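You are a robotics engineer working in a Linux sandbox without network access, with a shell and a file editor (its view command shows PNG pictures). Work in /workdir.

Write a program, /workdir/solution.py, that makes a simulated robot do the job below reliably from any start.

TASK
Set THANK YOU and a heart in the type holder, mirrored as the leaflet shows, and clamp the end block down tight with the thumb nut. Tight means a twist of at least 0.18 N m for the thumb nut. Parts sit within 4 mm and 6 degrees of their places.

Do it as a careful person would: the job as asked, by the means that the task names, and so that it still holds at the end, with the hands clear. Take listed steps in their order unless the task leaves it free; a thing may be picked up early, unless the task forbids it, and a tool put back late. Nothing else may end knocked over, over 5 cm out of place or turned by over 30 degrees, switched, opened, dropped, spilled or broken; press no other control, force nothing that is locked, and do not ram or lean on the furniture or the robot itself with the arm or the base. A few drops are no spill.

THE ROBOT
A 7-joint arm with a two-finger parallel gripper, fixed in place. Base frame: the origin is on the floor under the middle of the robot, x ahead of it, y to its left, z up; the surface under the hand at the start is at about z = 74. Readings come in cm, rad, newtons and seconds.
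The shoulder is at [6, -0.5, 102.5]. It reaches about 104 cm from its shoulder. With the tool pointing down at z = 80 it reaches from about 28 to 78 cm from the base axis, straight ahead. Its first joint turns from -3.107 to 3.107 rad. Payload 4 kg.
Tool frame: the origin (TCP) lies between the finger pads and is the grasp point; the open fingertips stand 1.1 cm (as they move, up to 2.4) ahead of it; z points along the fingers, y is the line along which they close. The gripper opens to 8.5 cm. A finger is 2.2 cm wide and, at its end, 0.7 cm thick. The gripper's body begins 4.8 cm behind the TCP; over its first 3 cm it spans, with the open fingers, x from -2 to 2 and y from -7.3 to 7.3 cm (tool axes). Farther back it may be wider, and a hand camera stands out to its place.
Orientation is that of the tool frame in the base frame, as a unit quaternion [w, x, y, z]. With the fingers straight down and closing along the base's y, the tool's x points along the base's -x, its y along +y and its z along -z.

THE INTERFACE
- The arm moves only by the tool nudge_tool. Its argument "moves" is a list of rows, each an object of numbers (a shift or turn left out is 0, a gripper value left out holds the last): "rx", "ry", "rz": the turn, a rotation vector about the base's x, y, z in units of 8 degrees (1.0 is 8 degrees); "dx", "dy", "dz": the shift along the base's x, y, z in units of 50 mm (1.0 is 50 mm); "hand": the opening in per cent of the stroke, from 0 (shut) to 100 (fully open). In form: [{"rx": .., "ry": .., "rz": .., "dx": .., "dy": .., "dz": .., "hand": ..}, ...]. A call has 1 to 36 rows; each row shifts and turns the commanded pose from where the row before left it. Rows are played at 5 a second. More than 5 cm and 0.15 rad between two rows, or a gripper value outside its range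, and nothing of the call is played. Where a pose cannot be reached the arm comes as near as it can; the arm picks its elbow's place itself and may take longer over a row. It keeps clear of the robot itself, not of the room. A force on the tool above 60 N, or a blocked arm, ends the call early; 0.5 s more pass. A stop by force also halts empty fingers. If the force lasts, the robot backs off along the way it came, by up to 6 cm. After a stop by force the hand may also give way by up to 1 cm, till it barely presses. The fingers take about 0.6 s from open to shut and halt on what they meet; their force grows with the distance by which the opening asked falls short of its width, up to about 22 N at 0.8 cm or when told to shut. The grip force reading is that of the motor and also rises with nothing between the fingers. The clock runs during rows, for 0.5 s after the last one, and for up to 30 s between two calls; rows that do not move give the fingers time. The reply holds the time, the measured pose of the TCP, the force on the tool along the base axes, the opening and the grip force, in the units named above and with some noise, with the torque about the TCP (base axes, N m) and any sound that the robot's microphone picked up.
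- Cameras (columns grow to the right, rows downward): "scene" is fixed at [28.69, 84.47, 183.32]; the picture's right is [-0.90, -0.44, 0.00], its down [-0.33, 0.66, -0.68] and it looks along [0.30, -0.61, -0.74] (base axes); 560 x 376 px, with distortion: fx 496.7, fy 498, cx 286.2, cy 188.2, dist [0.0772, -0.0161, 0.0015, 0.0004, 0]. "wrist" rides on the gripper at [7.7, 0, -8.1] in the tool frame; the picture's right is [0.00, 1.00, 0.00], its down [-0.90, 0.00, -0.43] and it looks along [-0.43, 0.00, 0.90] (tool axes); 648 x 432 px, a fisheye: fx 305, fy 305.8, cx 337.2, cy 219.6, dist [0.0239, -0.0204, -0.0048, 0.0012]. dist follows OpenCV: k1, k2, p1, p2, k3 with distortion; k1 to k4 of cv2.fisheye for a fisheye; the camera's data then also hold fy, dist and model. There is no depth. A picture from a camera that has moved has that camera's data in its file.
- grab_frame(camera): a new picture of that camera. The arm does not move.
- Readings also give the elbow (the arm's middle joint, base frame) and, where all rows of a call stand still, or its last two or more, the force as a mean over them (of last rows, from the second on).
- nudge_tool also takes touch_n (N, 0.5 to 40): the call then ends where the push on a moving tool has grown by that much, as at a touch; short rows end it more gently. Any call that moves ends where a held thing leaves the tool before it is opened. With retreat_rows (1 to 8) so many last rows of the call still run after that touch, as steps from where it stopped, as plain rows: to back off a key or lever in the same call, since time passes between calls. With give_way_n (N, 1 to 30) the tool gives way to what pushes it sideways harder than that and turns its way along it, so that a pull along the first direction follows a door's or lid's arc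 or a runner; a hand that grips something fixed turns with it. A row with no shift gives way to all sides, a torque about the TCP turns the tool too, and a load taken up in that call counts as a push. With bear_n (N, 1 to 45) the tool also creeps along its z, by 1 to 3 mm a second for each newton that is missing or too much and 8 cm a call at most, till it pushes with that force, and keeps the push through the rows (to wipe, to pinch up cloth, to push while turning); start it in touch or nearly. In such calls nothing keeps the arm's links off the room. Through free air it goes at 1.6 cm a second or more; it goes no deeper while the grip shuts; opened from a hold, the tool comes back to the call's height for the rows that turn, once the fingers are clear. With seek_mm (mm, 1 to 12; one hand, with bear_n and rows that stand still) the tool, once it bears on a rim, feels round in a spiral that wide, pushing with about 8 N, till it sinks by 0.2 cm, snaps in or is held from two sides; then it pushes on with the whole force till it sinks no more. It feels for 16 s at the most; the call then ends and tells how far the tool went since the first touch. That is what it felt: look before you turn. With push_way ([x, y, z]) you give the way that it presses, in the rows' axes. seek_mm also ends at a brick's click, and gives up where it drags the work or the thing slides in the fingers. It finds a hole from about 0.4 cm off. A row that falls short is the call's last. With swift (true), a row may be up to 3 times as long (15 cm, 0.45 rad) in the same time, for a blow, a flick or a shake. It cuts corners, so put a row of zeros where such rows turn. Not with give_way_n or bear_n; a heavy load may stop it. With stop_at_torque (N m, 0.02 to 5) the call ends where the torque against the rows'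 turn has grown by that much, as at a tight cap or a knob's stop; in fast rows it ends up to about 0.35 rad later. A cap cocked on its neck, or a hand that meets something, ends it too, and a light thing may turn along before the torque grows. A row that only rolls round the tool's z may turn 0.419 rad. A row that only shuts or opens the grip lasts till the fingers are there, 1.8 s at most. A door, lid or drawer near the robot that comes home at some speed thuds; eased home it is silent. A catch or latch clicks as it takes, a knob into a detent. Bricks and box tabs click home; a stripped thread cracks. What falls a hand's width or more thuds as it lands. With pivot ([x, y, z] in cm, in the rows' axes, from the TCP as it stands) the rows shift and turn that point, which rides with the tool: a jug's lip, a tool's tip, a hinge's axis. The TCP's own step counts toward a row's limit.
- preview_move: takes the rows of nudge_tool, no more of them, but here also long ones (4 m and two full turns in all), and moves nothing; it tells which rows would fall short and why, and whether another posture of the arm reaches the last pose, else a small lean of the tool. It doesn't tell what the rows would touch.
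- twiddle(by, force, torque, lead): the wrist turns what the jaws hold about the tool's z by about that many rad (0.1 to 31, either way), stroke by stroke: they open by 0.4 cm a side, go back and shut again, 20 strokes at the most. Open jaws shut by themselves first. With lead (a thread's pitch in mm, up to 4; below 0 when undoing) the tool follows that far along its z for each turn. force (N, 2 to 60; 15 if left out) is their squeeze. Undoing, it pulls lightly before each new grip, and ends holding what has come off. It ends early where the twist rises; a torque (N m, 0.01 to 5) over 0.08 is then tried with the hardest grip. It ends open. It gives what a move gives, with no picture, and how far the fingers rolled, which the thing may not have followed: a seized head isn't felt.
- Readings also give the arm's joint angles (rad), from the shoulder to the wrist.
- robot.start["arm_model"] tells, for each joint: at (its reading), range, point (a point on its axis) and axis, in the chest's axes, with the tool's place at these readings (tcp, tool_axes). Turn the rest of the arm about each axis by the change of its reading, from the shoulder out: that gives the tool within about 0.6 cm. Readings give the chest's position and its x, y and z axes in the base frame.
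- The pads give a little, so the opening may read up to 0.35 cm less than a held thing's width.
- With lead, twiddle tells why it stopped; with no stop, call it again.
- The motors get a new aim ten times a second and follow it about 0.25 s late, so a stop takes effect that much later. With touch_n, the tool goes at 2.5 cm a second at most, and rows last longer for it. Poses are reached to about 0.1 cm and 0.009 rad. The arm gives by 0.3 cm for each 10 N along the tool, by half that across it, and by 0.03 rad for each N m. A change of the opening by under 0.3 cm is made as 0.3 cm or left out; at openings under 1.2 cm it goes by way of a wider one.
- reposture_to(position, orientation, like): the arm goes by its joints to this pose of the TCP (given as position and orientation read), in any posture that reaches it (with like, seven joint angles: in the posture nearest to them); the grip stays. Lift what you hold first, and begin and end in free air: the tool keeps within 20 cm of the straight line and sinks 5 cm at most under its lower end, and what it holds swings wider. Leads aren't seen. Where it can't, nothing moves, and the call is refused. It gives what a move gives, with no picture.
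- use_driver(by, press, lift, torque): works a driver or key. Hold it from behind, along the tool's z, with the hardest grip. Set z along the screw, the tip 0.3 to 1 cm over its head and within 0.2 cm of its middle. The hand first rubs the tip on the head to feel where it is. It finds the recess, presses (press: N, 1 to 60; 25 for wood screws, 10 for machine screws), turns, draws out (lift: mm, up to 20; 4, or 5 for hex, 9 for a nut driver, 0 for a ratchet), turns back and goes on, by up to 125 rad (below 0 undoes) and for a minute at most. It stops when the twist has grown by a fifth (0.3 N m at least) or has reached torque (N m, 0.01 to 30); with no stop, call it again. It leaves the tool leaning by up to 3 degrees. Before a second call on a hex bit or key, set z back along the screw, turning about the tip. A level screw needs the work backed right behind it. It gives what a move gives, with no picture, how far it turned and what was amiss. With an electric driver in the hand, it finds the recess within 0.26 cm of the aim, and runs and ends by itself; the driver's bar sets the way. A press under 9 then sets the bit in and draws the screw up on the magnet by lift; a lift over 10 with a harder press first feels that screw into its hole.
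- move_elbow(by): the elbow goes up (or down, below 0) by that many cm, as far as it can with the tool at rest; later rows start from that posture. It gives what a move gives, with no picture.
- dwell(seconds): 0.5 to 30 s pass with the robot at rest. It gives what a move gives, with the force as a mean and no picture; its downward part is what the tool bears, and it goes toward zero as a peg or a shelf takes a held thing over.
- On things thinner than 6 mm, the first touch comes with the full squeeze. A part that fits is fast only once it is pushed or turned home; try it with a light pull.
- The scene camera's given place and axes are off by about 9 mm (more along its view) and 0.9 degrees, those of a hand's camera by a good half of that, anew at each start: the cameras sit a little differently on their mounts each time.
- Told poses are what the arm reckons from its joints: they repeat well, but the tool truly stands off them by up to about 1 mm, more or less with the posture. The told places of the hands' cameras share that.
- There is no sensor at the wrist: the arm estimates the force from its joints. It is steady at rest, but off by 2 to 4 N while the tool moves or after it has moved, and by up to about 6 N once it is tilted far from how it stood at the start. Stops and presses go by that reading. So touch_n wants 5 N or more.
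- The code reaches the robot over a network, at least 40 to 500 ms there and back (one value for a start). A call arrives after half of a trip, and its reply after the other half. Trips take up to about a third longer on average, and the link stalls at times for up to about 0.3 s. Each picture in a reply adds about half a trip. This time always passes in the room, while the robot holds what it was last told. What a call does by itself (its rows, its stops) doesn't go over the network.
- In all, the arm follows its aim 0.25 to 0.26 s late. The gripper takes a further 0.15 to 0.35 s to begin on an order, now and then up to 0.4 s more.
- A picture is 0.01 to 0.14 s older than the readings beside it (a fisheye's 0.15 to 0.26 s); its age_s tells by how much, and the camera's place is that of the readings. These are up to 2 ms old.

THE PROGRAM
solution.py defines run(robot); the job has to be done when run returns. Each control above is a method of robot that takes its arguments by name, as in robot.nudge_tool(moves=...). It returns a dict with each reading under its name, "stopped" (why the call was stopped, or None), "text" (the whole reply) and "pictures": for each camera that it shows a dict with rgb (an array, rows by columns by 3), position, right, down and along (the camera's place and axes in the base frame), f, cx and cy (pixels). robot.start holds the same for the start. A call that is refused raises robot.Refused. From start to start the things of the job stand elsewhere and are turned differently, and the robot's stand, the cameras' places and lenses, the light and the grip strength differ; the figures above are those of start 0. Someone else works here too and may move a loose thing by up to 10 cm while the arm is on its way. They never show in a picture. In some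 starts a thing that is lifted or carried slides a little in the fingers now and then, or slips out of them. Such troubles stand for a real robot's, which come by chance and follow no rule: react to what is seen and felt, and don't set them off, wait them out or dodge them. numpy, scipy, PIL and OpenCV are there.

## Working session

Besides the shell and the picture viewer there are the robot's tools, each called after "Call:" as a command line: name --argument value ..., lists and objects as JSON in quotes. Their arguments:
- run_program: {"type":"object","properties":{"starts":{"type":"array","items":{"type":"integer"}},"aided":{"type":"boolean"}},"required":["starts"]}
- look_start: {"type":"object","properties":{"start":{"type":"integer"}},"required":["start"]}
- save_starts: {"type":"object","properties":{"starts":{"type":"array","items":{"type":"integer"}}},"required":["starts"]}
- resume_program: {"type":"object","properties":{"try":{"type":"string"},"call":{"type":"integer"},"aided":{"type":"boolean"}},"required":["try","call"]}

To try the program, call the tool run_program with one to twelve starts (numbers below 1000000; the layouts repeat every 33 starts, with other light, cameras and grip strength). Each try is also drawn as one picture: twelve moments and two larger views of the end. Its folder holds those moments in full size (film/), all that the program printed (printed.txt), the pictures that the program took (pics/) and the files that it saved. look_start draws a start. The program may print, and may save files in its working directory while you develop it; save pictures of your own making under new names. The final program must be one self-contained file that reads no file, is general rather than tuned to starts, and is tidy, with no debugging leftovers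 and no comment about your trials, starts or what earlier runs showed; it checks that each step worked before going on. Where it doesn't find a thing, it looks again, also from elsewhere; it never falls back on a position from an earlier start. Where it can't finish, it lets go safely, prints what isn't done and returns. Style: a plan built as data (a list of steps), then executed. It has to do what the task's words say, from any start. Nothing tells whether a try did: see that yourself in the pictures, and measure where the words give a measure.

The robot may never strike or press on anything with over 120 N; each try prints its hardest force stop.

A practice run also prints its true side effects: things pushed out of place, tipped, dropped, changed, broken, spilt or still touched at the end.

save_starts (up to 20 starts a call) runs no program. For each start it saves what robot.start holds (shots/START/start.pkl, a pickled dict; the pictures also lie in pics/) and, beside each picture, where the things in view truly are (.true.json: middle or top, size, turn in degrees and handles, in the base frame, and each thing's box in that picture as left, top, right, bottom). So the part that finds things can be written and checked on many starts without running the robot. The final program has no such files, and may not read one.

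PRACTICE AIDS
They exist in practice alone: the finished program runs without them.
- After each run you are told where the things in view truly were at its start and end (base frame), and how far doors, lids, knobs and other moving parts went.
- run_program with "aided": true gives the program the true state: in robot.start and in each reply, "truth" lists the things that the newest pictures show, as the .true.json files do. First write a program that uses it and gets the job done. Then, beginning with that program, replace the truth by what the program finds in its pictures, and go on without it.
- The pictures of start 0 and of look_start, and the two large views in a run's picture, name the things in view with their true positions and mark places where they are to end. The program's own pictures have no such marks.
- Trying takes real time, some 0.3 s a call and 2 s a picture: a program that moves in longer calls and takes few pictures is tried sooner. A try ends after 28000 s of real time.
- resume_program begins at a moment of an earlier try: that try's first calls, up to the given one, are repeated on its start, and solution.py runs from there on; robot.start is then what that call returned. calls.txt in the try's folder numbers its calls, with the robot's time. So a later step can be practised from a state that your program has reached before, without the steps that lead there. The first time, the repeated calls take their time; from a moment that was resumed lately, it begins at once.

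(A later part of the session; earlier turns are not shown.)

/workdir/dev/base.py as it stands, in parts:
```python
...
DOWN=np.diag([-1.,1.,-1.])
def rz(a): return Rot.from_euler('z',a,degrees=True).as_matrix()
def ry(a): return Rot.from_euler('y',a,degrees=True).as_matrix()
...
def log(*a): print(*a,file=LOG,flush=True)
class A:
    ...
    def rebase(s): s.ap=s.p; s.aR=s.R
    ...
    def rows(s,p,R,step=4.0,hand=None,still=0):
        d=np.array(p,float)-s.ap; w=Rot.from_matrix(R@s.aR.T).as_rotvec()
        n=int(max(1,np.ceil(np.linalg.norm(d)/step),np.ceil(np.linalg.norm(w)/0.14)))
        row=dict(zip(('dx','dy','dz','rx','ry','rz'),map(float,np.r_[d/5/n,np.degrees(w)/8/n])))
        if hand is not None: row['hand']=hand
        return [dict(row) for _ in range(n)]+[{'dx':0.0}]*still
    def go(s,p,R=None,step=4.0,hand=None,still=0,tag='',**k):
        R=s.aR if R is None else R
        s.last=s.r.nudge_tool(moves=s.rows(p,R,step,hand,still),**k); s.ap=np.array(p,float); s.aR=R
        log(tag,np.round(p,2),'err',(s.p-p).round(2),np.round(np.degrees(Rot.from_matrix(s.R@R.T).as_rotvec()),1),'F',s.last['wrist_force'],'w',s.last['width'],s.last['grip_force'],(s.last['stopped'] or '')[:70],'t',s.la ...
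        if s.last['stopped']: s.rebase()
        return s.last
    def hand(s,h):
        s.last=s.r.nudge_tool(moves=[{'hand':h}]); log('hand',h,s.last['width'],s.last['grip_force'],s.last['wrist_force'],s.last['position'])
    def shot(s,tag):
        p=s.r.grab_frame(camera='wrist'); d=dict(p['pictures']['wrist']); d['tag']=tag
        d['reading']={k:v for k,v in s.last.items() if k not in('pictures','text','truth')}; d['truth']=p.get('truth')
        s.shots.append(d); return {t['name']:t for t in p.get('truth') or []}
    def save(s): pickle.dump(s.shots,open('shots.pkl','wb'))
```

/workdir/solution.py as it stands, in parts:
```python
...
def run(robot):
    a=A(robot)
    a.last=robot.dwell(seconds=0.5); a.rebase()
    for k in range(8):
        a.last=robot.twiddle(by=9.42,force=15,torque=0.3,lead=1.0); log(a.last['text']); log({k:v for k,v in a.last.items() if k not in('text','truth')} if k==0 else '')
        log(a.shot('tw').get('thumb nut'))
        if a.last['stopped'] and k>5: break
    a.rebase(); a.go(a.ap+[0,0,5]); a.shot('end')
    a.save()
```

```bash
cd /workdir; cat > /tmp/main.py <<'E'
def run(robot):
    a=A(robot)
    R=rz(270)@DOWN; q=Rot.from_matrix(R).as_quat()
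    T0={t['name']:t for t in robot.start['truth']}
    a.last=robot.reposture_to(position=[55,10,98],orientation=[q[3],q[0],q[1],q[2]],like=[0.1,0.6,0,1.3,0,1.3,1.57]); a.rebase()
    a.go([58,-8,100],R,still=2,hand=42); T=a.shot('over')
    a.go([58,18,100],R,still=2); T.update(a.shot('over')); H=np.array(T['type holder']['centre']); H[2]=0
    a.go([58,36,100],R,still=2); T.update(a.shot('over'))
    a.go([58,-8,92],R,still=2); T.update(a.shot('over'))
    def inhand(n,tag):
        for t in a.last.get('truth') or []:
            if t['name']==n: log('HAND',n,tag,((np.array(t['centre'])-a.p)@a.R).round(2),t['tilt'],t['yaw'],a.last['width'],a.last['time'])
            elif t['name'] in T0 and np.linalg.norm(np.subtract(t['centre'],T0[t['name']]['centre']))>0.5: log('MOVED',t,T0[t['name']]['centre'],a.last['time']); T0[t['name']]=t
    u=10.3
    for n in ['letter %s block'%c for c in 'thank']+['blank space block']+['letter %s block'%c for c in 'you']+['heart type block']:
        for k in range(2):
            t=T[n]; w=t['size'][0]; Rb=rz(t['yaw']); off=w/2-1.25
            g=np.array(t['centre'])+Rb@[off,0,0]; g[2]=t['foot_top_z'][0]+1.0+2.4
            a.go(g+[0,0,3],Rb@DOWN,hand=42,tag=n); T.update(a.shot('above '+n))
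            if T[n]['centre']==t['centre']: break
        T0.pop(n,None)
        a.go(g,step=1); a.hand(0); inhand(n,'grip')
        a.go(g+[0,0,3.5],step=1.5); inhand(n,'lift')
        u-=w/2+0.02
        p=H+[0,-(u+off),75.2+1.0+2.4]
        a.go(p+[0,0.3,3],R); inhand(n,'carry'); a.go(p+[0,0.3,1.4],still=2); inhand(n,'hover'); a.shot('hover '+n)
        if a.last['width']>1:
            a.go(p+[0,0.3,-0.3],step=0.2,touch_n=6,tag='down'); inhand(n,'down')
            a.go([*p[:2],a.p[2]],step=0.2,tag='slide')
        else: log('LOST',n,a.last['text'])
        a.hand(42); a.go(p+[0,0,3],step=1.5); inhand(n,'placed')
        u-=w/2
    for n in ('end block','thumb nut'):
        t=T[n]; c=np.array(t['centre']); d=c[:2]-[6,0]; r=np.linalg.norm(d)
        if r>70: continue
        a.go([*c[:2],88],R); a.shot('near '+n); inhand('x','')
        a.go([*c[:2],82],R); a.shot('near '+n); inhand('x','')
        a.go([*c[:2],88],R)
    a.save()
E
cat dev/base.py /tmp/main.py > solution.py
```

```text
(no output)
```

Call:
run_program --starts '[4,6,10,12,15,16,23,26,27,29]' --aided true

```text
start 4: the program ran to its end; ended at 200 s after 134 calls; force stops 0; side effects: none; picture: runs/008_start4/film.png
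truly, at the start (base frame, cm): letter t block middle [69.1, -15.0, 75.7], turned -70.0 degrees; letter h block middle [59.0, -13.8, 75.7], turned -70.0 degrees; letter a block middle [60.1, -3.6, 75.7], turned -70.0 degrees; letter n block middle [55.9, -5.1, 75.7], turned -70.0 degrees; letter k block middle [65.9, -6.4, 75.7], turned -70.0 degrees; blank space block middle [64.8, -16.5, 75.4], turned -70.0 degrees; letter y block middle [57.5, -9.4, 75.7], turned -70.0 degrees; letter o block middle [64.4, -2.0, 75.7], turned -70.0 degrees; letter u block middle [63.3, -12.2, 75.7], turned -70.0 degrees; heart type block middle [70.6, -19.3, 75.7], turned -70.0 degrees; end block middle [79.3, 11.9, 74.8], turned -53.0 degrees; thumb nut middle [56.6, 39.3, 74.8], turned -116.0 degrees; letter v block middle [61.7, -7.9, 75.7], turned -70.0 degrees; type case middle [63.3, -12.2, 74.4], turned -70.0 degrees; letter e block middle [67.5, -10.7, 75.7], turned -70.0 degrees; letter l block middle [66.4, -20.9, 75.7], turned -70.0 degrees
truly, at the end (base frame, cm): letter t block middle [63.0, 7.7, 76.4], turned -90.0 degrees; letter h block middle [63.0, 9.4, 76.4], turned -90.0 degrees; letter a block middle [63.0, 11.2, 76.4], turned -90.0 degrees; letter n block middle [63.0, 13.2, 76.4], turned -90.0 degrees; letter k block middle [63.0, 14.9, 76.4], turned -90.0 degrees; blank space block middle [63.0, 16.4, 76.2], turned -90.0 degrees; letter y block middle [63.0, 17.7, 76.4], turned -90.0 degrees; letter o block middle [63.0, 19.6, 76.4], turned -90.0 degrees; letter u block middle [63.0, 21.4, 76.4], turned -89.0 degrees; heart type block middle [63.0, 23.5, 76.4], turned -90.0 degrees; thumb nut middle [56.6, 39.3, 74.8], turned -116.0 degrees; type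 holder middle [63.0, 17.2, 76.0], turned -90.0 degrees; leaflet middle [93.5, 15.5, 87.3], turned -92.0 degrees

start 6: the program ran to its end; ended at 207 s after 134 calls; force stops 0; side effects: none; picture: runs/008_start6/film.png
truly, at the start (base frame, cm): letter t block middle [60.1, -15.5, 75.7], turned -115.0 degrees; letter h block middle [54.0, -7.5, 75.7], turned -115.0 degrees; letter a block middle [62.0, -1.2, 75.7], turned -115.0 degrees; letter n block middle [57.9, 0.8, 75.7], turned -115.0 degrees; letter k block middle [64.1, -7.2, 75.7], turned -115.0 degrees; blank space block middle [56.0, -13.6, 75.4], turned -115.0 degrees; letter y block middle [55.9, -3.4, 75.7], turned -115.0 degrees; letter o block middle [66.0, -3.1, 75.7], turned -115.0 degrees; letter u block middle [58.0, -9.5, 75.7], turned -115.0 degrees; heart type block middle [58.1, -19.7, 75.7], turned -115.0 degrees; end block middle [51.6, 23.4, 74.8], turned -40.0 degrees; thumb nut middle [71.6, 39.2, 74.8], turned -57.0 degrees; type holder middle [63.0, 22.2, 76.0], turned -90.0 degrees; letter v block middle [60.0, -5.3, 75.7], turned -115.0 degrees; type case middle [58.0, -9.5, 74.4], turned -115.0 degrees; letter e block middle [62.1, -11.4, 75.7], turned -115.0 degrees
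truly, at the end (base frame, cm): letter t block middle [63.0, 12.7, 76.4], turned -90.0 degrees; letter h block middle [63.0, 14.3, 76.4], turned -90.0 degrees; letter a block middle [63.0, 16.2, 76.4], turned -90.0 degrees; letter n block middle [63.0, 18.1, 76.4], turned -90.0 degrees; letter k block middle [63.0, 19.9, 76.4], turned -90.0 degrees; blank space block middle [63.0, 21.4, 76.1], turned -90.0 degrees; letter y block middle [63.0, 22.7, 76.4], turned -90.0 degrees; letter o block middle [63.0, 24.5, 76.4], turned -90.0 degrees; letter u block middle [63.0, 26.4, 76.4], turned -90.0 degrees; heart type block middle [63.0, 28.5, 76.4], turned -90.0 degrees; end block middle [51.6, 23.4, 74.8], turned -40.0 degrees; thumb nut middle [71.6, 39.2, 74.8], turned -57.0 degrees; type holder middle [63.0, 22.2, 76.0], turned -90.0 degrees; letter v block middle [60.0, -5.3, 75.7], turned -115.0 degrees; type case middle [58.0, -9.5, 74.4], turned -115.0 degrees; leaflet middle [88.0, 13.7, 87.3], turned -86.0 degrees

start 10: the program ran to its end; ended at 176 s after 134 calls; force stops 0; side effects: none; picture: runs/008_start10/film.png
truly, at the start (base frame, cm): letter t block middle [66.4, -11.5, 75.7], turned -96.0 degrees; letter h block middle [58.0, -6.0, 75.7], turned -96.0 degrees; letter a block middle [63.4, 2.7, 75.7], turned -96.0 degrees; letter n block middle [58.9, 3.2, 75.7], turned -96.0 degrees; letter k block middle [67.4, -2.3, 75.7], turned -96.0 degrees; blank space block middle [62.0, -11.0, 75.4], turned -96.0 degrees; letter y block middle [58.5, -1.4, 75.7], turned -96.0 degrees; letter o block middle [67.9, 2.3, 75.7], turned -96.0 degrees; letter u block middle [62.5, -6.4, 75.7], turned -96.0 degrees; heart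 type block middle [66.0, -16.0, 75.7], turned -96.0 degrees; end block middle [51.1, 19.5, 74.8], turned -74.0 degrees; thumb nut middle [70.2, 48.1, 74.8], turned 174.0 degrees; letter l block middle [61.5, -15.6, 75.7], turned -96.0 degrees; type case middle [62.5, -6.4, 74.4], turned -96.0 degrees; letter e block middle [66.9, -6.9, 75.7], turned -96.0 degrees; letter v block middle [62.9, -1.9, 75.7], turned -96.0 degrees
truly, at the end (base frame, cm): letter t block middle [68.0, 12.7, 76.4], turned -90.0 degrees; letter h block middle [68.0, 14.4, 76.4], turned -90.0 degrees; letter a block middle [68.0, 16.3, 76.4], turned -90.0 degrees; letter n block middle [68.0, 18.2, 76.4], turned -90.0 degrees; letter k block middle [68.0, 19.9, 76.4], turned -90.0 degrees; blank space block middle [68.0, 21.3, 76.1], turned -90.0 degrees; letter y block middle [68.0, 22.7, 76.4], turned -90.0 degrees; letter o block middle [68.0, 24.5, 76.4], turned -90.0 degrees; letter u block middle [68.0, 26.4, 76.4], turned -90.0 degrees; heart type block middle [68.0, 28.4, 76.4], turned -90.0 degrees; end block middle [51.1, 19.5, 74.8], turned -74.0 degrees; thumb nut middle [70.2, 48.1, 74.8], turned 174.0 degrees; type holder middle [68.0, 22.2, 76.0], turned -90.0 degrees; letter v block middle [62.9, -1.9, 75.7], turned -96.0 degrees; type case middle [62.5, -6.4, 74.4], turned -96.0 degrees; letter e block middle [66.9, -6.9, 75.7], turned -96.0 degrees

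start 12: the program ran to its end; ended at 178 s after 134 calls; force stops 0; side effects: none; picture: runs/008_start12/film.png
truly, at the start (base frame, cm): letter t block middle [59.7, -5.1, 75.7], turned -67.0 degrees; letter h block middle [49.6, -4.4, 75.7], turned -67.0 degrees; letter a block middle [50.0, 5.8, 75.7], turned -67.0 degrees; letter n block middle [45.9, 4.0, 75.7], turned -67.0 degrees; letter k block middle [56.0, 3.4, 75.7], turned -67.0 degrees; blank space block middle [55.5, -6.9, 75.4], turned -67.0 degrees; letter y block middle [47.7, -0.2, 75.7], turned -67.0 degrees; letter o block middle [54.2, 7.6, 75.7], turned -67.0 degrees; letter u block middle [53.7, -2.6, 75.7], turned -67.0 degrees; heart type block middle [61.5, -9.3, 75.7], turned -67.0 degrees; end block middle [77.2, 45.8, 74.8], turned -45.0 degrees; thumb nut middle [71.3, 20.6, 74.8], turned -31.0 degrees; letter l block middle [57.3, -11.1, 75.7], turned -67.0 degrees; type case middle [53.7, -2.6, 74.4], turned -67.0 degrees; letter e block middle [57.8, -0.8, 75.7], turned -67.0 degrees
truly, at the end (base frame, cm): letter t block middle [63.0, 17.7, 76.4], turned -90.0 degrees; letter h block middle [63.0, 19.3, 76.4], turned -90.0 degrees; letter a block middle [63.0, 21.2, 76.4], turned -90.0 degrees; letter n block middle [63.0, 23.1, 76.4], turned -90.0 degrees; letter k block middle [63.0, 24.9, 76.4], turned -90.0 degrees; blank space block middle [63.0, 26.4, 76.1], turned -90.0 degrees; letter y block middle [63.0, 27.7, 76.4], turned -90.0 degrees; letter o block middle [63.0, 29.5, 76.4], turned -90.0 degrees; letter u block middle [63.0, 31.4, 76.4], turned -90.0 degrees; heart type block middle [63.0, 33.4, 76.4], turned -90.0 degrees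; end block middle [77.2, 45.8, 74.8], turned -45.0 degrees; thumb nut middle [71.3, 20.6, 74.8], turned -31.0 degrees; type holder middle [63.0, 27.2, 76.0], turned -90.0 degrees; leaflet middle [93.0, 29.1, 87.3], turned -92.0 degrees; letter e block middle [57.8, -0.8, 75.7], turned -67.0 degrees; letter v block middle [51.9, 1.6, 75.7], turned -67.0 degrees

start 15: the program ran to its end; ended at 204 s after 132 calls; force stops 0; side effects: none; picture: runs/008_start15/film.png
truly, at the start (base frame, cm): letter t block middle [64.0, -19.5, 75.7], turned -102.0 degrees; letter h block middle [56.2, -13.0, 75.7], turned -102.0 degrees; letter a block middle [62.6, -5.0, 75.7], turned -102.0 degrees; letter n block middle [58.2, -4.0, 75.7], turned -102.0 degrees; letter k block middle [66.0, -10.5, 75.7], turned -102.0 degrees; blank space block middle [59.6, -18.5, 75.4], turned -102.0 degrees; letter y block middle [57.2, -8.5, 75.7], turned -102.0 degrees; letter o block middle [67.0, -6.0, 75.7], turned -102.0 degrees; letter u block middle [60.6, -14.0, 75.7], turned -102.0 degrees; heart type block middle [63.0, -23.9, 75.7], turned -102.0 degrees; end block middle [52.6, 22.4, 74.8], turned 24.0 degrees; thumb nut middle [69.5, 31.1, 74.8], turned -73.0 degrees; letter l block middle [58.6, -23.0, 75.7], turned -102.0 degrees; letter v block middle [61.6, -9.5, 75.7], turned -102.0 degrees; type case middle [60.6, -14.0, 74.4], turned -102.0 degrees; letter e block middle [65.0, -15.0, 75.7], turned -102.0 degrees
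truly, at the end (base frame, cm): letter t block middle [63.0, 7.7, 76.4], turned -90.0 degrees; letter h block middle [63.0, 9.4, 76.4], turned -90.0 degrees; letter a block middle [63.0, 11.2, 76.4], turned -90.0 degrees; letter n block middle [63.0, 13.1, 76.4], turned -90.0 degrees; letter k block middle [63.0, 14.9, 76.4], turned -90.0 degrees; blank space block middle [63.0, 16.4, 76.2], turned -90.0 degrees; letter o block middle [63.0, 19.6, 76.4], turned -90.0 degrees; letter u block middle [63.0, 21.5, 76.4], turned -90.0 degrees; heart type block middle [63.0, 23.4, 76.4], turned -90.0 degrees; end block middle [52.6, 22.4, 74.8], turned 24.0 degrees; thumb nut middle [69.5, 31.1, 74.8], turned -73.0 degrees; type holder middle [63.0, 17.2, 76.0], turned -90.0 degrees; leaflet middle [90.4, 10.4, 87.3], turned -91.0 degrees; type case middle [60.6, -14.0, 74.4], turned -102.0 degrees

start 16: the program ran to its end; ended at 212 s after 132 calls; force stops 0; side effects: none; picture: runs/008_start16/film.png
truly, at the start (base frame, cm): letter t block middle [69.0, -16.9, 75.7], turned -102.0 degrees; letter h block middle [61.1, -10.6, 75.7], turned -102.0 degrees; letter a block middle [67.4, -2.5, 75.7], turned -102.0 degrees; letter n block middle [63.0, -1.6, 75.7], turned -102.0 degrees; letter k block middle [70.8, -7.9, 75.7], turned -102.0 degrees; blank space block middle [64.6, -16.0, 75.4], turned -102.0 degrees; letter y block middle [62.0, -6.1, 75.7], turned -102.0 degrees; letter o block middle [71.8, -3.4, 75.7], turned -102.0 degrees; letter u block middle [65.5, -11.5, 75.7], turned -102.0 degrees; heart type block middle [68.0, -21.4, 75.7], turned -102.0 degrees; end block middle [70.4, 34.9, 74.8], turned 6.0 degrees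; thumb nut middle [54.1, 26.1, 74.8], turned -108.0 degrees; type holder middle [63.0, 17.2, 76.0], turned -90.0 degrees
truly, at the end (base frame, cm): letter t block middle [63.1, 8.9, 76.3], turned 0.0 degrees; letter h block middle [70.0, 11.8, 74.9], turned 130.0 degrees; letter a block middle [63.0, 11.2, 76.4], turned -90.0 degrees; letter n block middle [63.0, 13.2, 76.4], turned -90.0 degrees; letter k block middle [63.0, 14.9, 76.4], turned -90.0 degrees; blank space block middle [63.0, 16.4, 76.1], turned -90.0 degrees; letter y block middle [63.0, 17.7, 76.4], turned -90.0 degrees; letter o block middle [63.0, 19.5, 76.4], turned -90.0 degrees; letter u block middle [63.0, 21.4, 76.4], turned -90.0 degrees; heart type block middle [63.0, 23.4, 76.4], turned -90.0 degrees; end block middle [70.4, 34.9, 74.8], turned 6.0 degrees; thumb nut middle [54.1, 26.1, 74.8], turned -108.0 degrees; type holder middle [63.0, 17.2, 76.0], turned -90.0 degrees; leaflet middle [90.4, 21.2, 87.3], turned -80.0 degrees; letter v block middle [66.4, -7.0, 75.7], turned -102.0 degrees; type case middle [65.5, -11.5, 74.4], turned -102.0 degrees

start 23: the program ran to its end; ended at 186 s after 139 calls; force stops 0; side effects: none; picture: runs/008_start23/film.png
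truly, at the start (base frame, cm): letter t block middle [59.9, -24.9, 75.7], turned -122.0 degrees; letter h block middle [54.6, -16.3, 75.7], turned -122.0 degrees; letter a block middle [63.2, -10.8, 75.7], turned -122.0 degrees; letter n block middle [59.4, -8.5, 75.7], turned -122.0 degrees; letter k block middle [64.7, -17.1, 75.7], turned -122.0 degrees; blank space block middle [56.0, -22.6, 75.4], turned -122.0 degrees; letter y block middle [57.0, -12.4, 75.7], turned -122.0 degrees; letter o block middle [67.1, -13.2, 75.7], turned -122.0 degrees; letter u block middle [58.4, -18.7, 75.7], turned -122.0 degrees; heart type block middle [57.5, -28.9, 75.7], turned -122.0 degrees; end block middle [44.9, 7.6, 74.8], turned 103.0 degrees; thumb nut middle [49.3, 28.4, 74.8], turned 24.0 degrees; letter v block middle [60.8, -14.8, 75.7], turned -122.0 degrees; type case middle [58.4, -18.7, 74.4], turned -122.0 degrees; letter l block middle [53.6, -26.5, 75.7], turned -122.0 degrees; letter e block middle [62.3, -21.0, 75.7], turned -122.0 degrees
truly, at the end (base frame, cm): letter t block middle [63.0, 2.7, 76.4], turned -90.0 degrees; letter h block middle [63.0, 4.4, 76.4], turned -90.0 degrees; letter a block middle [63.0, 6.3, 76.4], turned -90.0 degrees; letter n block middle [63.0, 8.2, 76.4], turned -90.0 degrees; letter k block middle [63.0, 9.9, 76.4], turned -90.0 degrees; blank space block middle [63.0, 11.3, 76.1], turned -90.0 degrees; letter y block middle [63.0, 12.7, 76.4], turned -90.0 degrees; letter u block middle [63.0, 16.5, 76.4], turned -90.0 degrees; heart type block middle [63.0, 18.4, 76.4], turned -90.0 degrees; end block middle [44.9, 7.6, 74.8], turned 103.0 degrees; thumb nut middle [49.3, 28.4, 74.8], turned 24.0 degrees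; type holder middle [63.0, 12.2, 76.0], turned -90.0 degrees; leaflet middle [87.6, 18.4, 87.3], turned -95.0 degrees

start 26: the program ran to its end; ended at 171 s after 132 calls; force stops 0; side effects: none; picture: runs/008_start26/film.png
truly, at the start (base frame, cm): letter t block middle [56.9, -9.0, 75.7], turned -108.0 degrees; letter h block middle [49.8, -1.8, 75.7], turned -108.0 degrees; letter a block middle [56.9, 5.6, 75.7], turned -108.0 degrees; letter n block middle [52.6, 6.9, 75.7], turned -108.0 degrees; letter k block middle [59.7, -0.2, 75.7], turned -108.0 degrees; blank space block middle [52.6, -7.6, 75.4], turned -108.0 degrees; letter y block middle [51.2, 2.6, 75.7], turned -108.0 degrees; letter o block middle [61.1, 4.2, 75.7], turned -108.0 degrees; letter u block middle [54.0, -3.2, 75.7], turned -108.0 degrees; heart type block middle [55.5, -13.3, 75.7], turned -108.0 degrees; end block middle [45.1, 18.1, 74.8], turned 27.0 degrees; thumb nut middle [71.0, 34.2, 74.8], turned 75.0 degrees; letter v block middle [55.4, 1.2, 75.7], turned -108.0 degrees; type case middle [54.0, -3.2, 74.4], turned -108.0 degrees; type holder middle [63.0, 27.2, 76.0], turned -90.0 degrees; letter e block middle [58.3, -4.6, 75.7], turned -108.0 degrees
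truly, at the end (base frame, cm): letter t block middle [63.0, 17.7, 76.4], turned -90.0 degrees; letter h block middle [63.0, 19.5, 76.4], turned -90.0 degrees; letter a block middle [56.9, 5.2, 75.7], turned -105.0 degrees; letter n block middle [63.0, 23.1, 76.4], turned -90.0 degrees; letter k block middle [63.0, 24.9, 76.4], turned -90.0 degrees; blank space block middle [63.0, 26.3, 76.1], turned -90.0 degrees; letter y block middle [63.0, 27.7, 76.4], turned -90.0 degrees; letter o block middle [63.0, 29.6, 76.4], turned -90.0 degrees; letter u block middle [63.0, 31.4, 76.4], turned -90.0 degrees; heart type block middle [63.0, 33.4, 76.4], turned -90.0 degrees; end block middle [45.1, 18.1, 74.8], turned 27.0 degrees; thumb nut middle [71.0, 34.2, 74.8], turned 75.0 degrees; letter v block middle [55.4, 1.2, 75.7], turned -108.0 degrees; type holder middle [63.0, 27.2, 76.0], turned -90.0 degrees; type case middle [54.0, -3.2, 74.4], turned -108.0 degrees; letter e block middle [58.3, -4.6, 75.7], turned -108.0 degrees

start 27: the program ran to its end; ended at 193 s after 139 calls; force stops 0; side effects: none; picture: runs/008_start27/film.png
truly, at the start (base frame, cm): letter t block middle [60.5, -21.3, 75.7], turned -85.0 degrees; letter h block middle [51.1, -17.5, 75.7], turned -85.0 degrees; letter a block middle [54.8, -7.9, 75.7], turned -85.0 degrees; letter n block middle [50.3, -8.3, 75.7], turned -85.0 degrees; letter k block middle [59.7, -12.1, 75.7], turned -85.0 degrees; blank space block middle [56.0, -21.7, 75.4], turned -85.0 degrees; letter y block middle [50.7, -12.9, 75.7], turned -85.0 degrees; letter o block middle [59.3, -7.5, 75.7], turned -85.0 degrees; letter u block middle [55.6, -17.1, 75.7], turned -85.0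 degrees; heart type block middle [60.9, -25.8, 75.7], turned -85.0 degrees; end block middle [71.2, 13.8, 74.8], turned 59.0 degrees; thumb nut middle [47.6, 13.9, 74.8], turned -118.0 degrees; letter l block middle [56.4, -26.2, 75.7], turned -85.0 degrees; letter v block middle [55.2, -12.5, 75.7], turned -85.0 degrees; type case middle [55.6, -17.1, 74.4], turned -85.0 degrees; letter e block middle [60.1, -16.7, 75.7], turned -85.0 degrees
truly, at the end (base frame, cm): letter t block middle [63.0, 2.7, 76.4], turned -90.0 degrees; letter h block middle [63.0, 4.3, 76.4], turned -90.0 degrees; letter a block middle [63.0, 6.2, 76.4], turned -90.0 degrees; letter n block middle [63.0, 8.1, 76.4], turned -90.0 degrees; letter k block middle [63.0, 9.9, 76.4], turned -90.0 degrees; blank space block middle [63.0, 11.3, 76.1], turned -90.0 degrees; letter y block middle [63.0, 12.7, 76.4], turned -90.0 degrees; letter o block middle [63.0, 14.5, 76.4], turned -90.0 degrees; letter u block middle [63.0, 16.4, 76.4], turned -90.0 degrees; heart type block middle [63.0, 18.5, 76.4], turned -90.0 degrees; end block middle [71.2, 13.8, 74.8], turned 59.0 degrees; thumb nut middle [47.6, 13.9, 74.8], turned -118.0 degrees; type holder middle [63.0, 12.2, 76.0], turned -90.0 degrees; letter v block middle [55.2, -12.5, 75.7], turned -85.0 degrees; type case middle [55.6, -17.1, 74.4], turned -85.0 degrees; letter e block middle [60.1, -16.7, 75.7], turned -85.0 degrees

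start 29: the program ran to its end; ended at 172 s after 137 calls; force stops 0; side effects: none; picture: runs/008_start29/film.png
truly, at the start (base frame, cm): letter t block middle [57.5, -9.8, 75.7], turned -107.0 degrees; letter h block middle [50.3, -2.8, 75.7], turned -107.0 degrees; letter a block middle [57.3, 4.7, 75.7], turned -107.0 degrees; letter n block middle [53.0, 6.0, 75.7], turned -107.0 degrees; letter k block middle [60.2, -1.0, 75.7], turned -107.0 degrees; blank space block middle [53.2, -8.5, 75.4], turned -107.0 degrees; letter y block middle [51.6, 1.6, 75.7], turned -107.0 degrees; letter o block middle [61.6, 3.4, 75.7], turned -107.0 degrees; letter u block middle [54.6, -4.1, 75.7], turned -107.0 degrees; heart type block middle [56.2, -14.2, 75.7], turned -107.0 degrees; end block middle [54.3, 32.6, 74.8], turned -176.0 degrees; thumb nut middle [71.3, 19.4, 74.8], turned -15.0 degrees; letter v block middle [55.9, 0.3, 75.7], turned -107.0 degrees; type case middle [54.6, -4.1, 74.4], turned -107.0 degrees; letter e block middle [58.9, -5.4, 75.7], turned -107.0 degrees; letter l block middle [51.9, -12.9, 75.7], turned -107.0 degrees
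truly, at the end (base frame, cm): letter t block middle [63.2, 17.7, 76.7], turned -90.0 degrees; letter h block middle [63.0, 19.3, 76.4], turned -90.0 degrees; letter a block middle [63.0, 21.2, 76.4], turned -90.0 degrees; letter n block middle [63.0, 23.2, 76.4], turned -90.0 degrees; letter k block middle [63.0, 25.0, 76.4], turned -90.0 degrees; blank space block middle [63.0, 26.4, 76.1], turned -90.0 degrees; letter y block middle [63.0, 27.7, 76.4], turned -90.0 degrees; letter o block middle [63.0, 29.5, 76.4], turned -90.0 degrees; letter u block middle [63.0, 31.4, 76.4], turned -90.0 degrees; heart type block middle [63.0, 33.5, 76.4], turned -90.0 degrees; end block middle [54.3, 32.6, 74.8], turned -176.0 degrees; thumb nut middle [71.3, 19.4, 74.8], turned -15.0 degrees; type holder middle [63.0, 27.2, 76.0], turned -90.0 degrees; leaflet middle [89.1, 16.6, 87.3], turned -97.0 degrees; letter v block middle [55.9, 0.3, 75.7], turned -107.0 degrees; letter e block middle [58.9, -5.4, 75.7], turned -107.0 degrees
```

```bash
cd /workdir; cat > /tmp/t.py <<'E'
import re,glob,numpy as np
for f in sorted(glob.glob('runs/008_*/log.txt')):
    print('==',f); seq={}
    for l in open(f):
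        m=re.match(r'HAND (.*?) (grip|lift|carry|hover|down|placed) \[(.*?)\] (\S+) (\S+) (\S+) (\S+)',l)
        if m: seq.setdefault(m[1],[]).append((m[2],np.array(m[3].split(),float),m[4],m[5],m[6],m[7]))
        elif l.startswith('MOVED') or l.startswith('LOST'): print(l[:200].strip())
        elif 'stopped' in l and not l.startswith('down') and not l.startswith('stopped'): print(l[:220].strip())
    for n,s in seq.items():
        h=[x for x in s if x[0] in('grip','lift','carry','hover','down')]
        if max(np.abs(x[1]-h[0][1]).max() for x in h)>0.2 or max(float(x[2]) for x in s)>2:
            print(' ',n,' | '.join(f'{x[0]} {x[1].round(1)} t{x[2]} y{x[3]} w{x[4]}' for x in s))
E
python3 /tmp/t.py
```

```text
== runs/008_start10/log.txt
== runs/008_start12/log.txt
  letter a block grip [-0.3  0.   2.2] t0 y-67.0 w2.4 | lift [-0.2  0.   2.3] t0 y-67.0 w2.4 | carry [-0.3  0.   2.6] t1 y-90.0 w2.4 | hover [-0.3  0.   2.5] t1 y-90.0 w2.4 | down [-0.3 -0.   2.6] t1 y-90.0 w2.4 | placed [-0.2 -0.   5.2] t0 y-90.0 w3.6
  letter y block grip [-0.4 -0.   2.1] t0 y-67.0 w2.4 | lift [-0.4  0.   2.2] t0 y-67.0 w2.4 | carry [-0.4 -0.   2.3] t0 y-90.0 w2.4 | hover [-0.3  0.   2.4] t0 y-90.0 w2.4 | down [-0.3 -0.   2.4] t0 y-90.0 w2.4 | placed [-0.4  0.   5.2] t0 y-90.0 w3.6
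== runs/008_start15/log.txt
[63.   18.49 81.6 ] err [ -2.23 -10.39  -0.09] [ 0.1  0.1 -4.8] F [0.1, 1.0, -0.2] w 0.0 27.1 stopped in row 5: the held thing left the tool; the commanded pose is  t 135.9 []
LOST letter y block time: 137.7
  letter h block grip [-0.3  0.   2.2] t0 y-102.0 w2.4 | lift [-0.3 -0.   2.2] t0 y-102.0 w2.4 | carry [-0.3  0.1  2.5] t2 y-90.0 w2.4 | hover [-0.3  0.   2.5] t2 y-90.0 w2.4 | down [-0.3  0.   2.5] t2 y-90.0 w2.4 | placed [-0.3  0.   5.2] t0 y-90.0 w3.6
  letter y block grip [-0.4 -0.   2.2] t0 y-102.0 w2.4 | lift [-0.5  0.   2.2] t0 y-102.0 w2.4 | carry [-4.6 -1.2  6.7] t90 y28.0 w0.0 | hover [-15.2  -2.5   5.2] t90 y28.0 w0.0 | placed [-14.8  -2.5   6.8] t90 y28.0 w3.6
  letter o block grip [-0.2 -0.   2.3] t0 y-102.0 w2.4 | lift [-0.3 -0.   2.3] t0 y-102.0 w2.4 | carry [-0.2  0.   2.8] t2 y-90.0 w2.4 | hover [-0.2  0.   2.8] t2 y-90.0 w2.4 | down [-0.2 -0.   2.8] t2 y-90.0 w2.4 | placed [-0.3  0.   5.2] t0 y-90.0 w3.6
== runs/008_start16/log.txt
[63.    8.47 81.6 ] err [ 0.03 -0.09  0.05] [ 0.1 -0.1 -0.2] F [2.7, 0.3, 1.0] w 0.0 23.7 stopped in row 7: the held thing left the tool; the commanded pose is  t 28.4 []
LOST letter t block time: 29.9
  letter t block grip [-0.4 -0.   2.2] t0 y-102.0 w2.4 | lift [-0.5  0.   2.2] t0 y-102.0 w2.4 | carry [ 0.4 -0.4  5.2] t90 y6.0 w0.0 | hover [ 0.4 -0.4  3.5] t90 y6.0 w0.0 | placed [ 0.8 -0.2  5.2] t90 y3.0 w3.6
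  letter h block grip [-0.3 -0.   2.2] t0 y-102.0 w2.4 | lift [-0.3 -0.   2.2] t0 y-102.0 w2.4 | carry [-0.2  0.   2.3] t0 y-90.0 w2.4 | hover [-0.3 -0.   2.2] t0 y-90.0 w2.4 | down [-0.3 -0.   2.2] t1 y-90.0 w2.4 | placed [0.1 5.6 5.8] t120 y-93.0 w3.6
== runs/008_start23/log.txt
== runs/008_start26/log.txt
[56.98  5.84 81.4 ] err [0.03 0.06 0.12] [0.  0.  0.2] F [1.5, -1.3, -0.1] w 0.0 36.7 stopped in row 3: the held thing left the tool; the commanded pose is  t 50.4 []
LOST letter a block time: 53.2
  letter t block grip [-0.4  0.1  2.2] t0 y-108.0 w2.41 | lift [-0.4  0.1  2.2] t0 y-108.0 w2.41 | carry [-0.4  0.1  2.6] t0 y-90.0 w2.41 | hover [-0.4  0.1  2.6] t0 y-90.0 w2.41 | down [-0.4  0.1  2.5] t0 y-90.0 w2.41 | placed [-0.3 -0.   5.2] t0 y-90.0 w3.6
  letter a block grip [-0.3  0.1  2.2] t0 y-108.0 w2.41 | lift [-0.7  0.1  5.8] t0 y-105.0 w0.0 | carry [-16.7  -6.1   5.9] t0 y-105.0 w0.0 | hover [-16.6  -6.1   4.2] t0 y-105.0 w0.0 | placed [-16.3  -6.1   5.9] t0 y-105.0 w3.6
  blank space block grip [-0.6  0.1  2.5] t0 y-108.0 w2.41 | lift [-0.7  0.1  2.6] t0 y-108.0 w2.41 | carry [-0.6  0.   2.9] t1 y-90.0 w2.41 | hover [-0.6  0.1  2.9] t1 y-90.0 w2.41 | down [-0.6  0.   2.8] t1 y-90.0 w2.41 | placed [-0.6 -0.1  5.4] t0 y-90.0 w3.6
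  letter o block grip [-0.2  0.1  2.2] t0 y-108.0 w2.41 | lift [-0.2  0.1  2.3] t0 y-108.0 w2.41 | carry [-0.2  0.1  2.5] t0 y-90.0 w2.41 | hover [-0.2  0.1  2.4] t1 y-90.0 w2.41 | down [-0.2  0.1  2.4] t1 y-90.0 w2.41 | placed [-0.2 -0.   5.3] t0 y-90.0 w3.6
== runs/008_start27/log.txt
== runs/008_start29/log.txt
[63.   18.47 80.  ] err [ 0.05 -0.07  0.41] [ 0.2 -0.2 -0.1] F [-0.8, -1.1, 0.3] w 0.0 34.4 stopped in row 3: the held thing left the tool; the commanded pose is  t 23.0 []
LOST letter t block time: 23.0
  letter t block grip [-0.4  0.   2.2] t0 y-107.0 w2.4 | lift [-0.5 -0.   2.2] t0 y-107.0 w2.4 | carry [-0.4 -0.1  2.2] t0 y-90.0 w2.4 | hover [-0.3  0.1  3.7] t18 y-90.0 w0.0 | placed [-0.   0.2  4.9] t17 y-90.0 w3.6
  heart type block grip [-0.1 -0.   2.2] t0 y-107.0 w2.4 | lift [-0.2 -0.   2.2] t0 y-107.0 w2.4 | carry [-0.1 -0.1  2.6] t2 y-90.0 w2.4 | hover [-0.1 -0.1  2.6] t2 y-90.0 w2.4 | down [-0.1 -0.   2.6] t2 y-90.0 w2.4 | placed [-0.   0.1  5.3] t0 y-90.0 w3.6
== runs/008_start4/log.txt
  blank space block grip [-0.8 -0.1  2.4] t0 y-70.0 w2.41 | lift [-0.7 -0.1  2.4] t0 y-70.0 w2.41 | carry [-0.7  0.1  2.4] t0 y-90.0 w2.41 | hover [-0.7  0.   2.4] t0 y-90.0 w2.41 | down [-0.7  0.1  2.4] t0 y-90.0 w2.41 | placed [-0.6 -0.1  5.5] t0 y-90.0 w3.6
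== runs/008_start6/log.txt
```

```bash
cd /workdir; cat > /tmp/main.py <<'E'
def O(yaw,t): return rz(yaw)@ry(t)@DOWN
def tcp(tip,R): return np.array(tip,float)-2.4*R[:,2]
def run(robot):
    a=A(robot)
    R=O(-90,0); q=Rot.from_matrix(R).as_quat()
    a.last=robot.reposture_to(position=[55,10,98],orientation=[q[3],q[0],q[1],q[2]],like=[0.1,0.6,0,1.3,0,1.3,1.57]); a.rebase()
    T={t['name']:t for t in robot.start['truth']}
    a.go([58,28,96],R,still=2,hand=45); T.update(a.shot('over')); H=np.array(T['type holder']['centre']); H[2]=0
    S=H+[0,9.15,0]; far=S[0]>70
    az=np.degrees(np.arctan2(S[1],S[0]-6))
    t=T['end block']; yaw=(t['yaw']+180)%180-180; tl=33 if far else 0
    lift=1.1*np.sin(np.radians(tl))+0.85
    off=np.array([-0.2 if far else 0,0,0])
    g=np.array(t['centre'])+rz(yaw)@off; g[2]=74+lift; R=O(yaw,tl)
    a.go(tcp(g+[0,0,4],R),R,hand=45); a.go(tcp(g,R),step=1); a.hand(0); a.go(tcp(g+[0,0,6],R),step=1.5); a.shot('lifted end')
    R=O(-90,tl); s=S+rz(-90)@off+[0,0,78+lift]
    a.go(tcp(s+[0,0,2],R),R); a.go(tcp(s+[0,0,0.4],R),still=2); a.shot('hover end'); log(a.last['joint angles'])
    a.go(tcp(s+[0,0,-2.8],R),step=0.2,touch_n=6,tag='down')
    a.hand(45); a.go(a.ap+[0,0,5],step=1.5); log('PLACED',a.shot('placed end').get('end block'))
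    t=T['thumb nut']; g=np.array(t['centre']); tl=25 if far else 0; lift=1.1*np.sin(np.radians(tl))+0.7; g[2]=74+lift
    yaw=np.degrees(np.arctan2(g[1],g[0]-6))-180; R=O(yaw,tl)
    a.go(tcp([60,30,86],O(yaw,tl)),R)
    a.go(tcp(g+[0,0,6],R),R,hand=45); a.go(tcp(g,R),step=1); a.hand(0); a.go(tcp(g+[0,0,6],R),step=1.5); a.shot('lifted nut'); log(a.last['joint angles'])
    R=O(az-180,tl); s=S+[0,0,78+lift]
    a.go(tcp(s+[0,0,2],R),R); a.go(tcp(s+[0,0,0.4],R),still=2); a.shot('hover nut')
    a.go(tcp(s+[0,0,-1.2],R),step=0.1,touch_n=6,tag='down'); log(a.shot('touch nut').get('thumb nut'))
    a.hand(42)
    tl=20 if far else 0; half=45 if far else 90; top=79.0
    def pose(y,top): R=O(az-180+y,tl); return tcp(S+[0,0,top-0.72+1.1*np.sin(np.radians(tl))]+rz(az-180+y)@[-0.3*far,0,0],R),R
    def arc(y0,y1,z0,z1,deg,**k):
        n=int(np.ceil(abs(y1-y0)/deg)); rows=[]
        for f in np.arange(1,n+1)/n:
            p,R=pose(y0+f*(y1-y0),z0+f*(z1-z0)); rows+=a.rows(p,R); a.ap,a.aR=p,R
        a.last=robot.nudge_tool(moves=rows,**k)
        tr={t['name']:t for t in a.last.get('truth') or []}.get('thumb nut',{})
        yy=(np.degrees(np.arctan2(-a.R[0,1],a.R[1,1]))-az+360)%360-180
        log('arc',y0,y1,'at',round(yy,1),'tq',a.last['wrist_torque'],'F',a.last['wrist_force'],a.last['width'],(a.last['stopped'] or '')[:60],tr.get('foot_top_z'),tr.get('yaw'),'t',a.last['time'],a.last['joint angles'][3:])
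        if a.last['stopped']: a.rebase()
        return yy
    a.go(*pose(0,top+1)); a.go(*pose(0,top)); y=0
    for k in range(30):
        arc(y,half,top,top,7.5); a.hand(0)
        y=arc(half,-half,top,top-half/1800,6,stop_at_torque=0.12); top-=(half-y)/3600
        if a.last['stopped']: break
        a.hand(42)
    a.shot('seated'); a.hand(42); arc(y,half,top,top,7.5); a.hand(0); y=half
    for k in range(16):
        y=arc(y,y-3,top,top,1)
    a.hand(42); a.shot('end')
    a.save()
E
cat dev/base.py /tmp/main.py > solution.py
```

```text
(no output)
```

Call:
run_program --starts '[3,5]' --aided true

```text
start 3: the program ran to its end; ended at 92 s after 58 calls; force stops 0; side effects: none; picture: runs/009_start3/film.png
truly, at the start (base frame, cm): letter t block middle [73.6, -6.1, 75.7], turned -94.0 degrees; letter h block middle [65.0, -0.9, 75.7], turned -94.0 degrees; letter a block middle [70.1, 8.0, 75.7], turned -94.0 degrees; letter n block middle [65.6, 8.3, 75.7], turned -94.0 degrees; letter k block middle [74.3, 3.1, 75.7], turned -94.0 degrees; blank space block middle [69.2, -5.8, 75.4], turned -94.0 degrees; letter y block middle [65.3, 3.7, 75.7], turned -94.0 degrees; letter o block middle [74.6, 7.7, 75.7], turned -94.0 degrees; letter u block middle [69.5, -1.2, 75.7], turned -94.0 degrees; heart type block middle [73.3, -10.7, 75.7], turned -94.0 degrees; end block middle [61.9, 37.5, 74.8], turned -99.0 degrees; thumb nut middle [80.4, 34.7, 74.8], turned -108.0 degrees
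truly, at the end (base frame, cm): letter t block middle [73.6, -6.1, 75.7], turned -94.0 degrees; letter h block middle [65.0, -0.9, 75.7], turned -94.0 degrees; letter a block middle [70.1, 8.0, 75.7], turned -94.0 degrees; letter n block middle [65.6, 8.3, 75.7], turned -94.0 degrees; letter k block middle [74.3, 3.1, 75.7], turned -94.0 degrees; blank space block middle [69.2, -5.8, 75.4], turned -94.0 degrees; letter y block middle [65.3, 3.7, 75.7], turned -94.0 degrees; letter o block middle [74.6, 7.7, 75.7], turned -94.0 degrees; letter u block middle [69.5, -1.2, 75.7], turned -94.0 degrees; heart type block middle [73.3, -10.7, 75.7], turned -94.0 degrees; end block middle [73.0, 41.3, 76.0], turned -89.0 degrees; thumb nut middle [73.0, 41.4, 78.1], turned 90.0 degrees; type holder middle [73.0, 32.2, 76.0], turned -90.0 degrees; leaflet middle [96.0, 38.6, 87.3], turned -92.0 degrees; letter v block middle [69.8, 3.4, 75.7], turned -94.0 degrees; type case middle [69.5, -1.2, 74.4], turned -94.0 degrees

start 5: the program ran to its end; ended at 100 s after 58 calls; force stops 0; side effects: none; picture: runs/009_start5/film.png
truly, at the start (base frame, cm): letter t block middle [56.1, -16.8, 75.7], turned -102.0 degrees; letter h block middle [48.2, -10.5, 75.7], turned -102.0 degrees; letter a block middle [54.5, -2.4, 75.7], turned -102.0 degrees; letter n block middle [50.1, -1.5, 75.7], turned -102.0 degrees; letter k block middle [58.0, -7.8, 75.7], turned -102.0 degrees; blank space block middle [51.7, -15.9, 75.4], turned -102.0 degrees; letter y block middle [49.2, -6.0, 75.7], turned -102.0 degrees; letter o block middle [58.9, -3.3, 75.7], turned -102.0 degrees; letter u block middle [52.6, -11.4, 75.7], turned -102.0 degrees;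 heart type block middle [55.2, -21.3, 75.7], turned -102.0 degrees; end block middle [50.6, 17.0, 74.8], turned -62.0 degrees; thumb nut middle [51.0, 32.9, 74.8], turned 96.0 degrees; type holder middle [63.0, 17.2, 76.0], turned -90.0 degrees
truly, at the end (base frame, cm): letter t block middle [56.1, -16.8, 75.7], turned -102.0 degrees; letter h block middle [48.2, -10.5, 75.7], turned -102.0 degrees; letter a block middle [54.5, -2.4, 75.7], turned -102.0 degrees; letter n block middle [50.1, -1.5, 75.7], turned -102.0 degrees; letter k block middle [58.0, -7.8, 75.7], turned -102.0 degrees; blank space block middle [51.7, -15.9, 75.4], turned -102.0 degrees; letter y block middle [49.2, -6.0, 75.7], turned -102.0 degrees; letter o block middle [58.9, -3.3, 75.7], turned -102.0 degrees; letter u block middle [52.6, -11.4, 75.7], turned -102.0 degrees; heart type block middle [55.2, -21.3, 75.7], turned -102.0 degrees; end block middle [42.2, 16.6, 74.8], turned -61.0 degrees; thumb nut middle [63.0, 26.4, 78.1], turned 138.0 degrees; type holder middle [63.0, 17.2, 76.0], turned -90.0 degrees; leaflet middle [90.7, 28.3, 87.3], turned -99.0 degrees; letter v block middle [53.6, -6.9, 75.7], turned -102.0 degrees; letter e block middle [57.0, -12.3, 75.7], turned -102.0 degrees
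```

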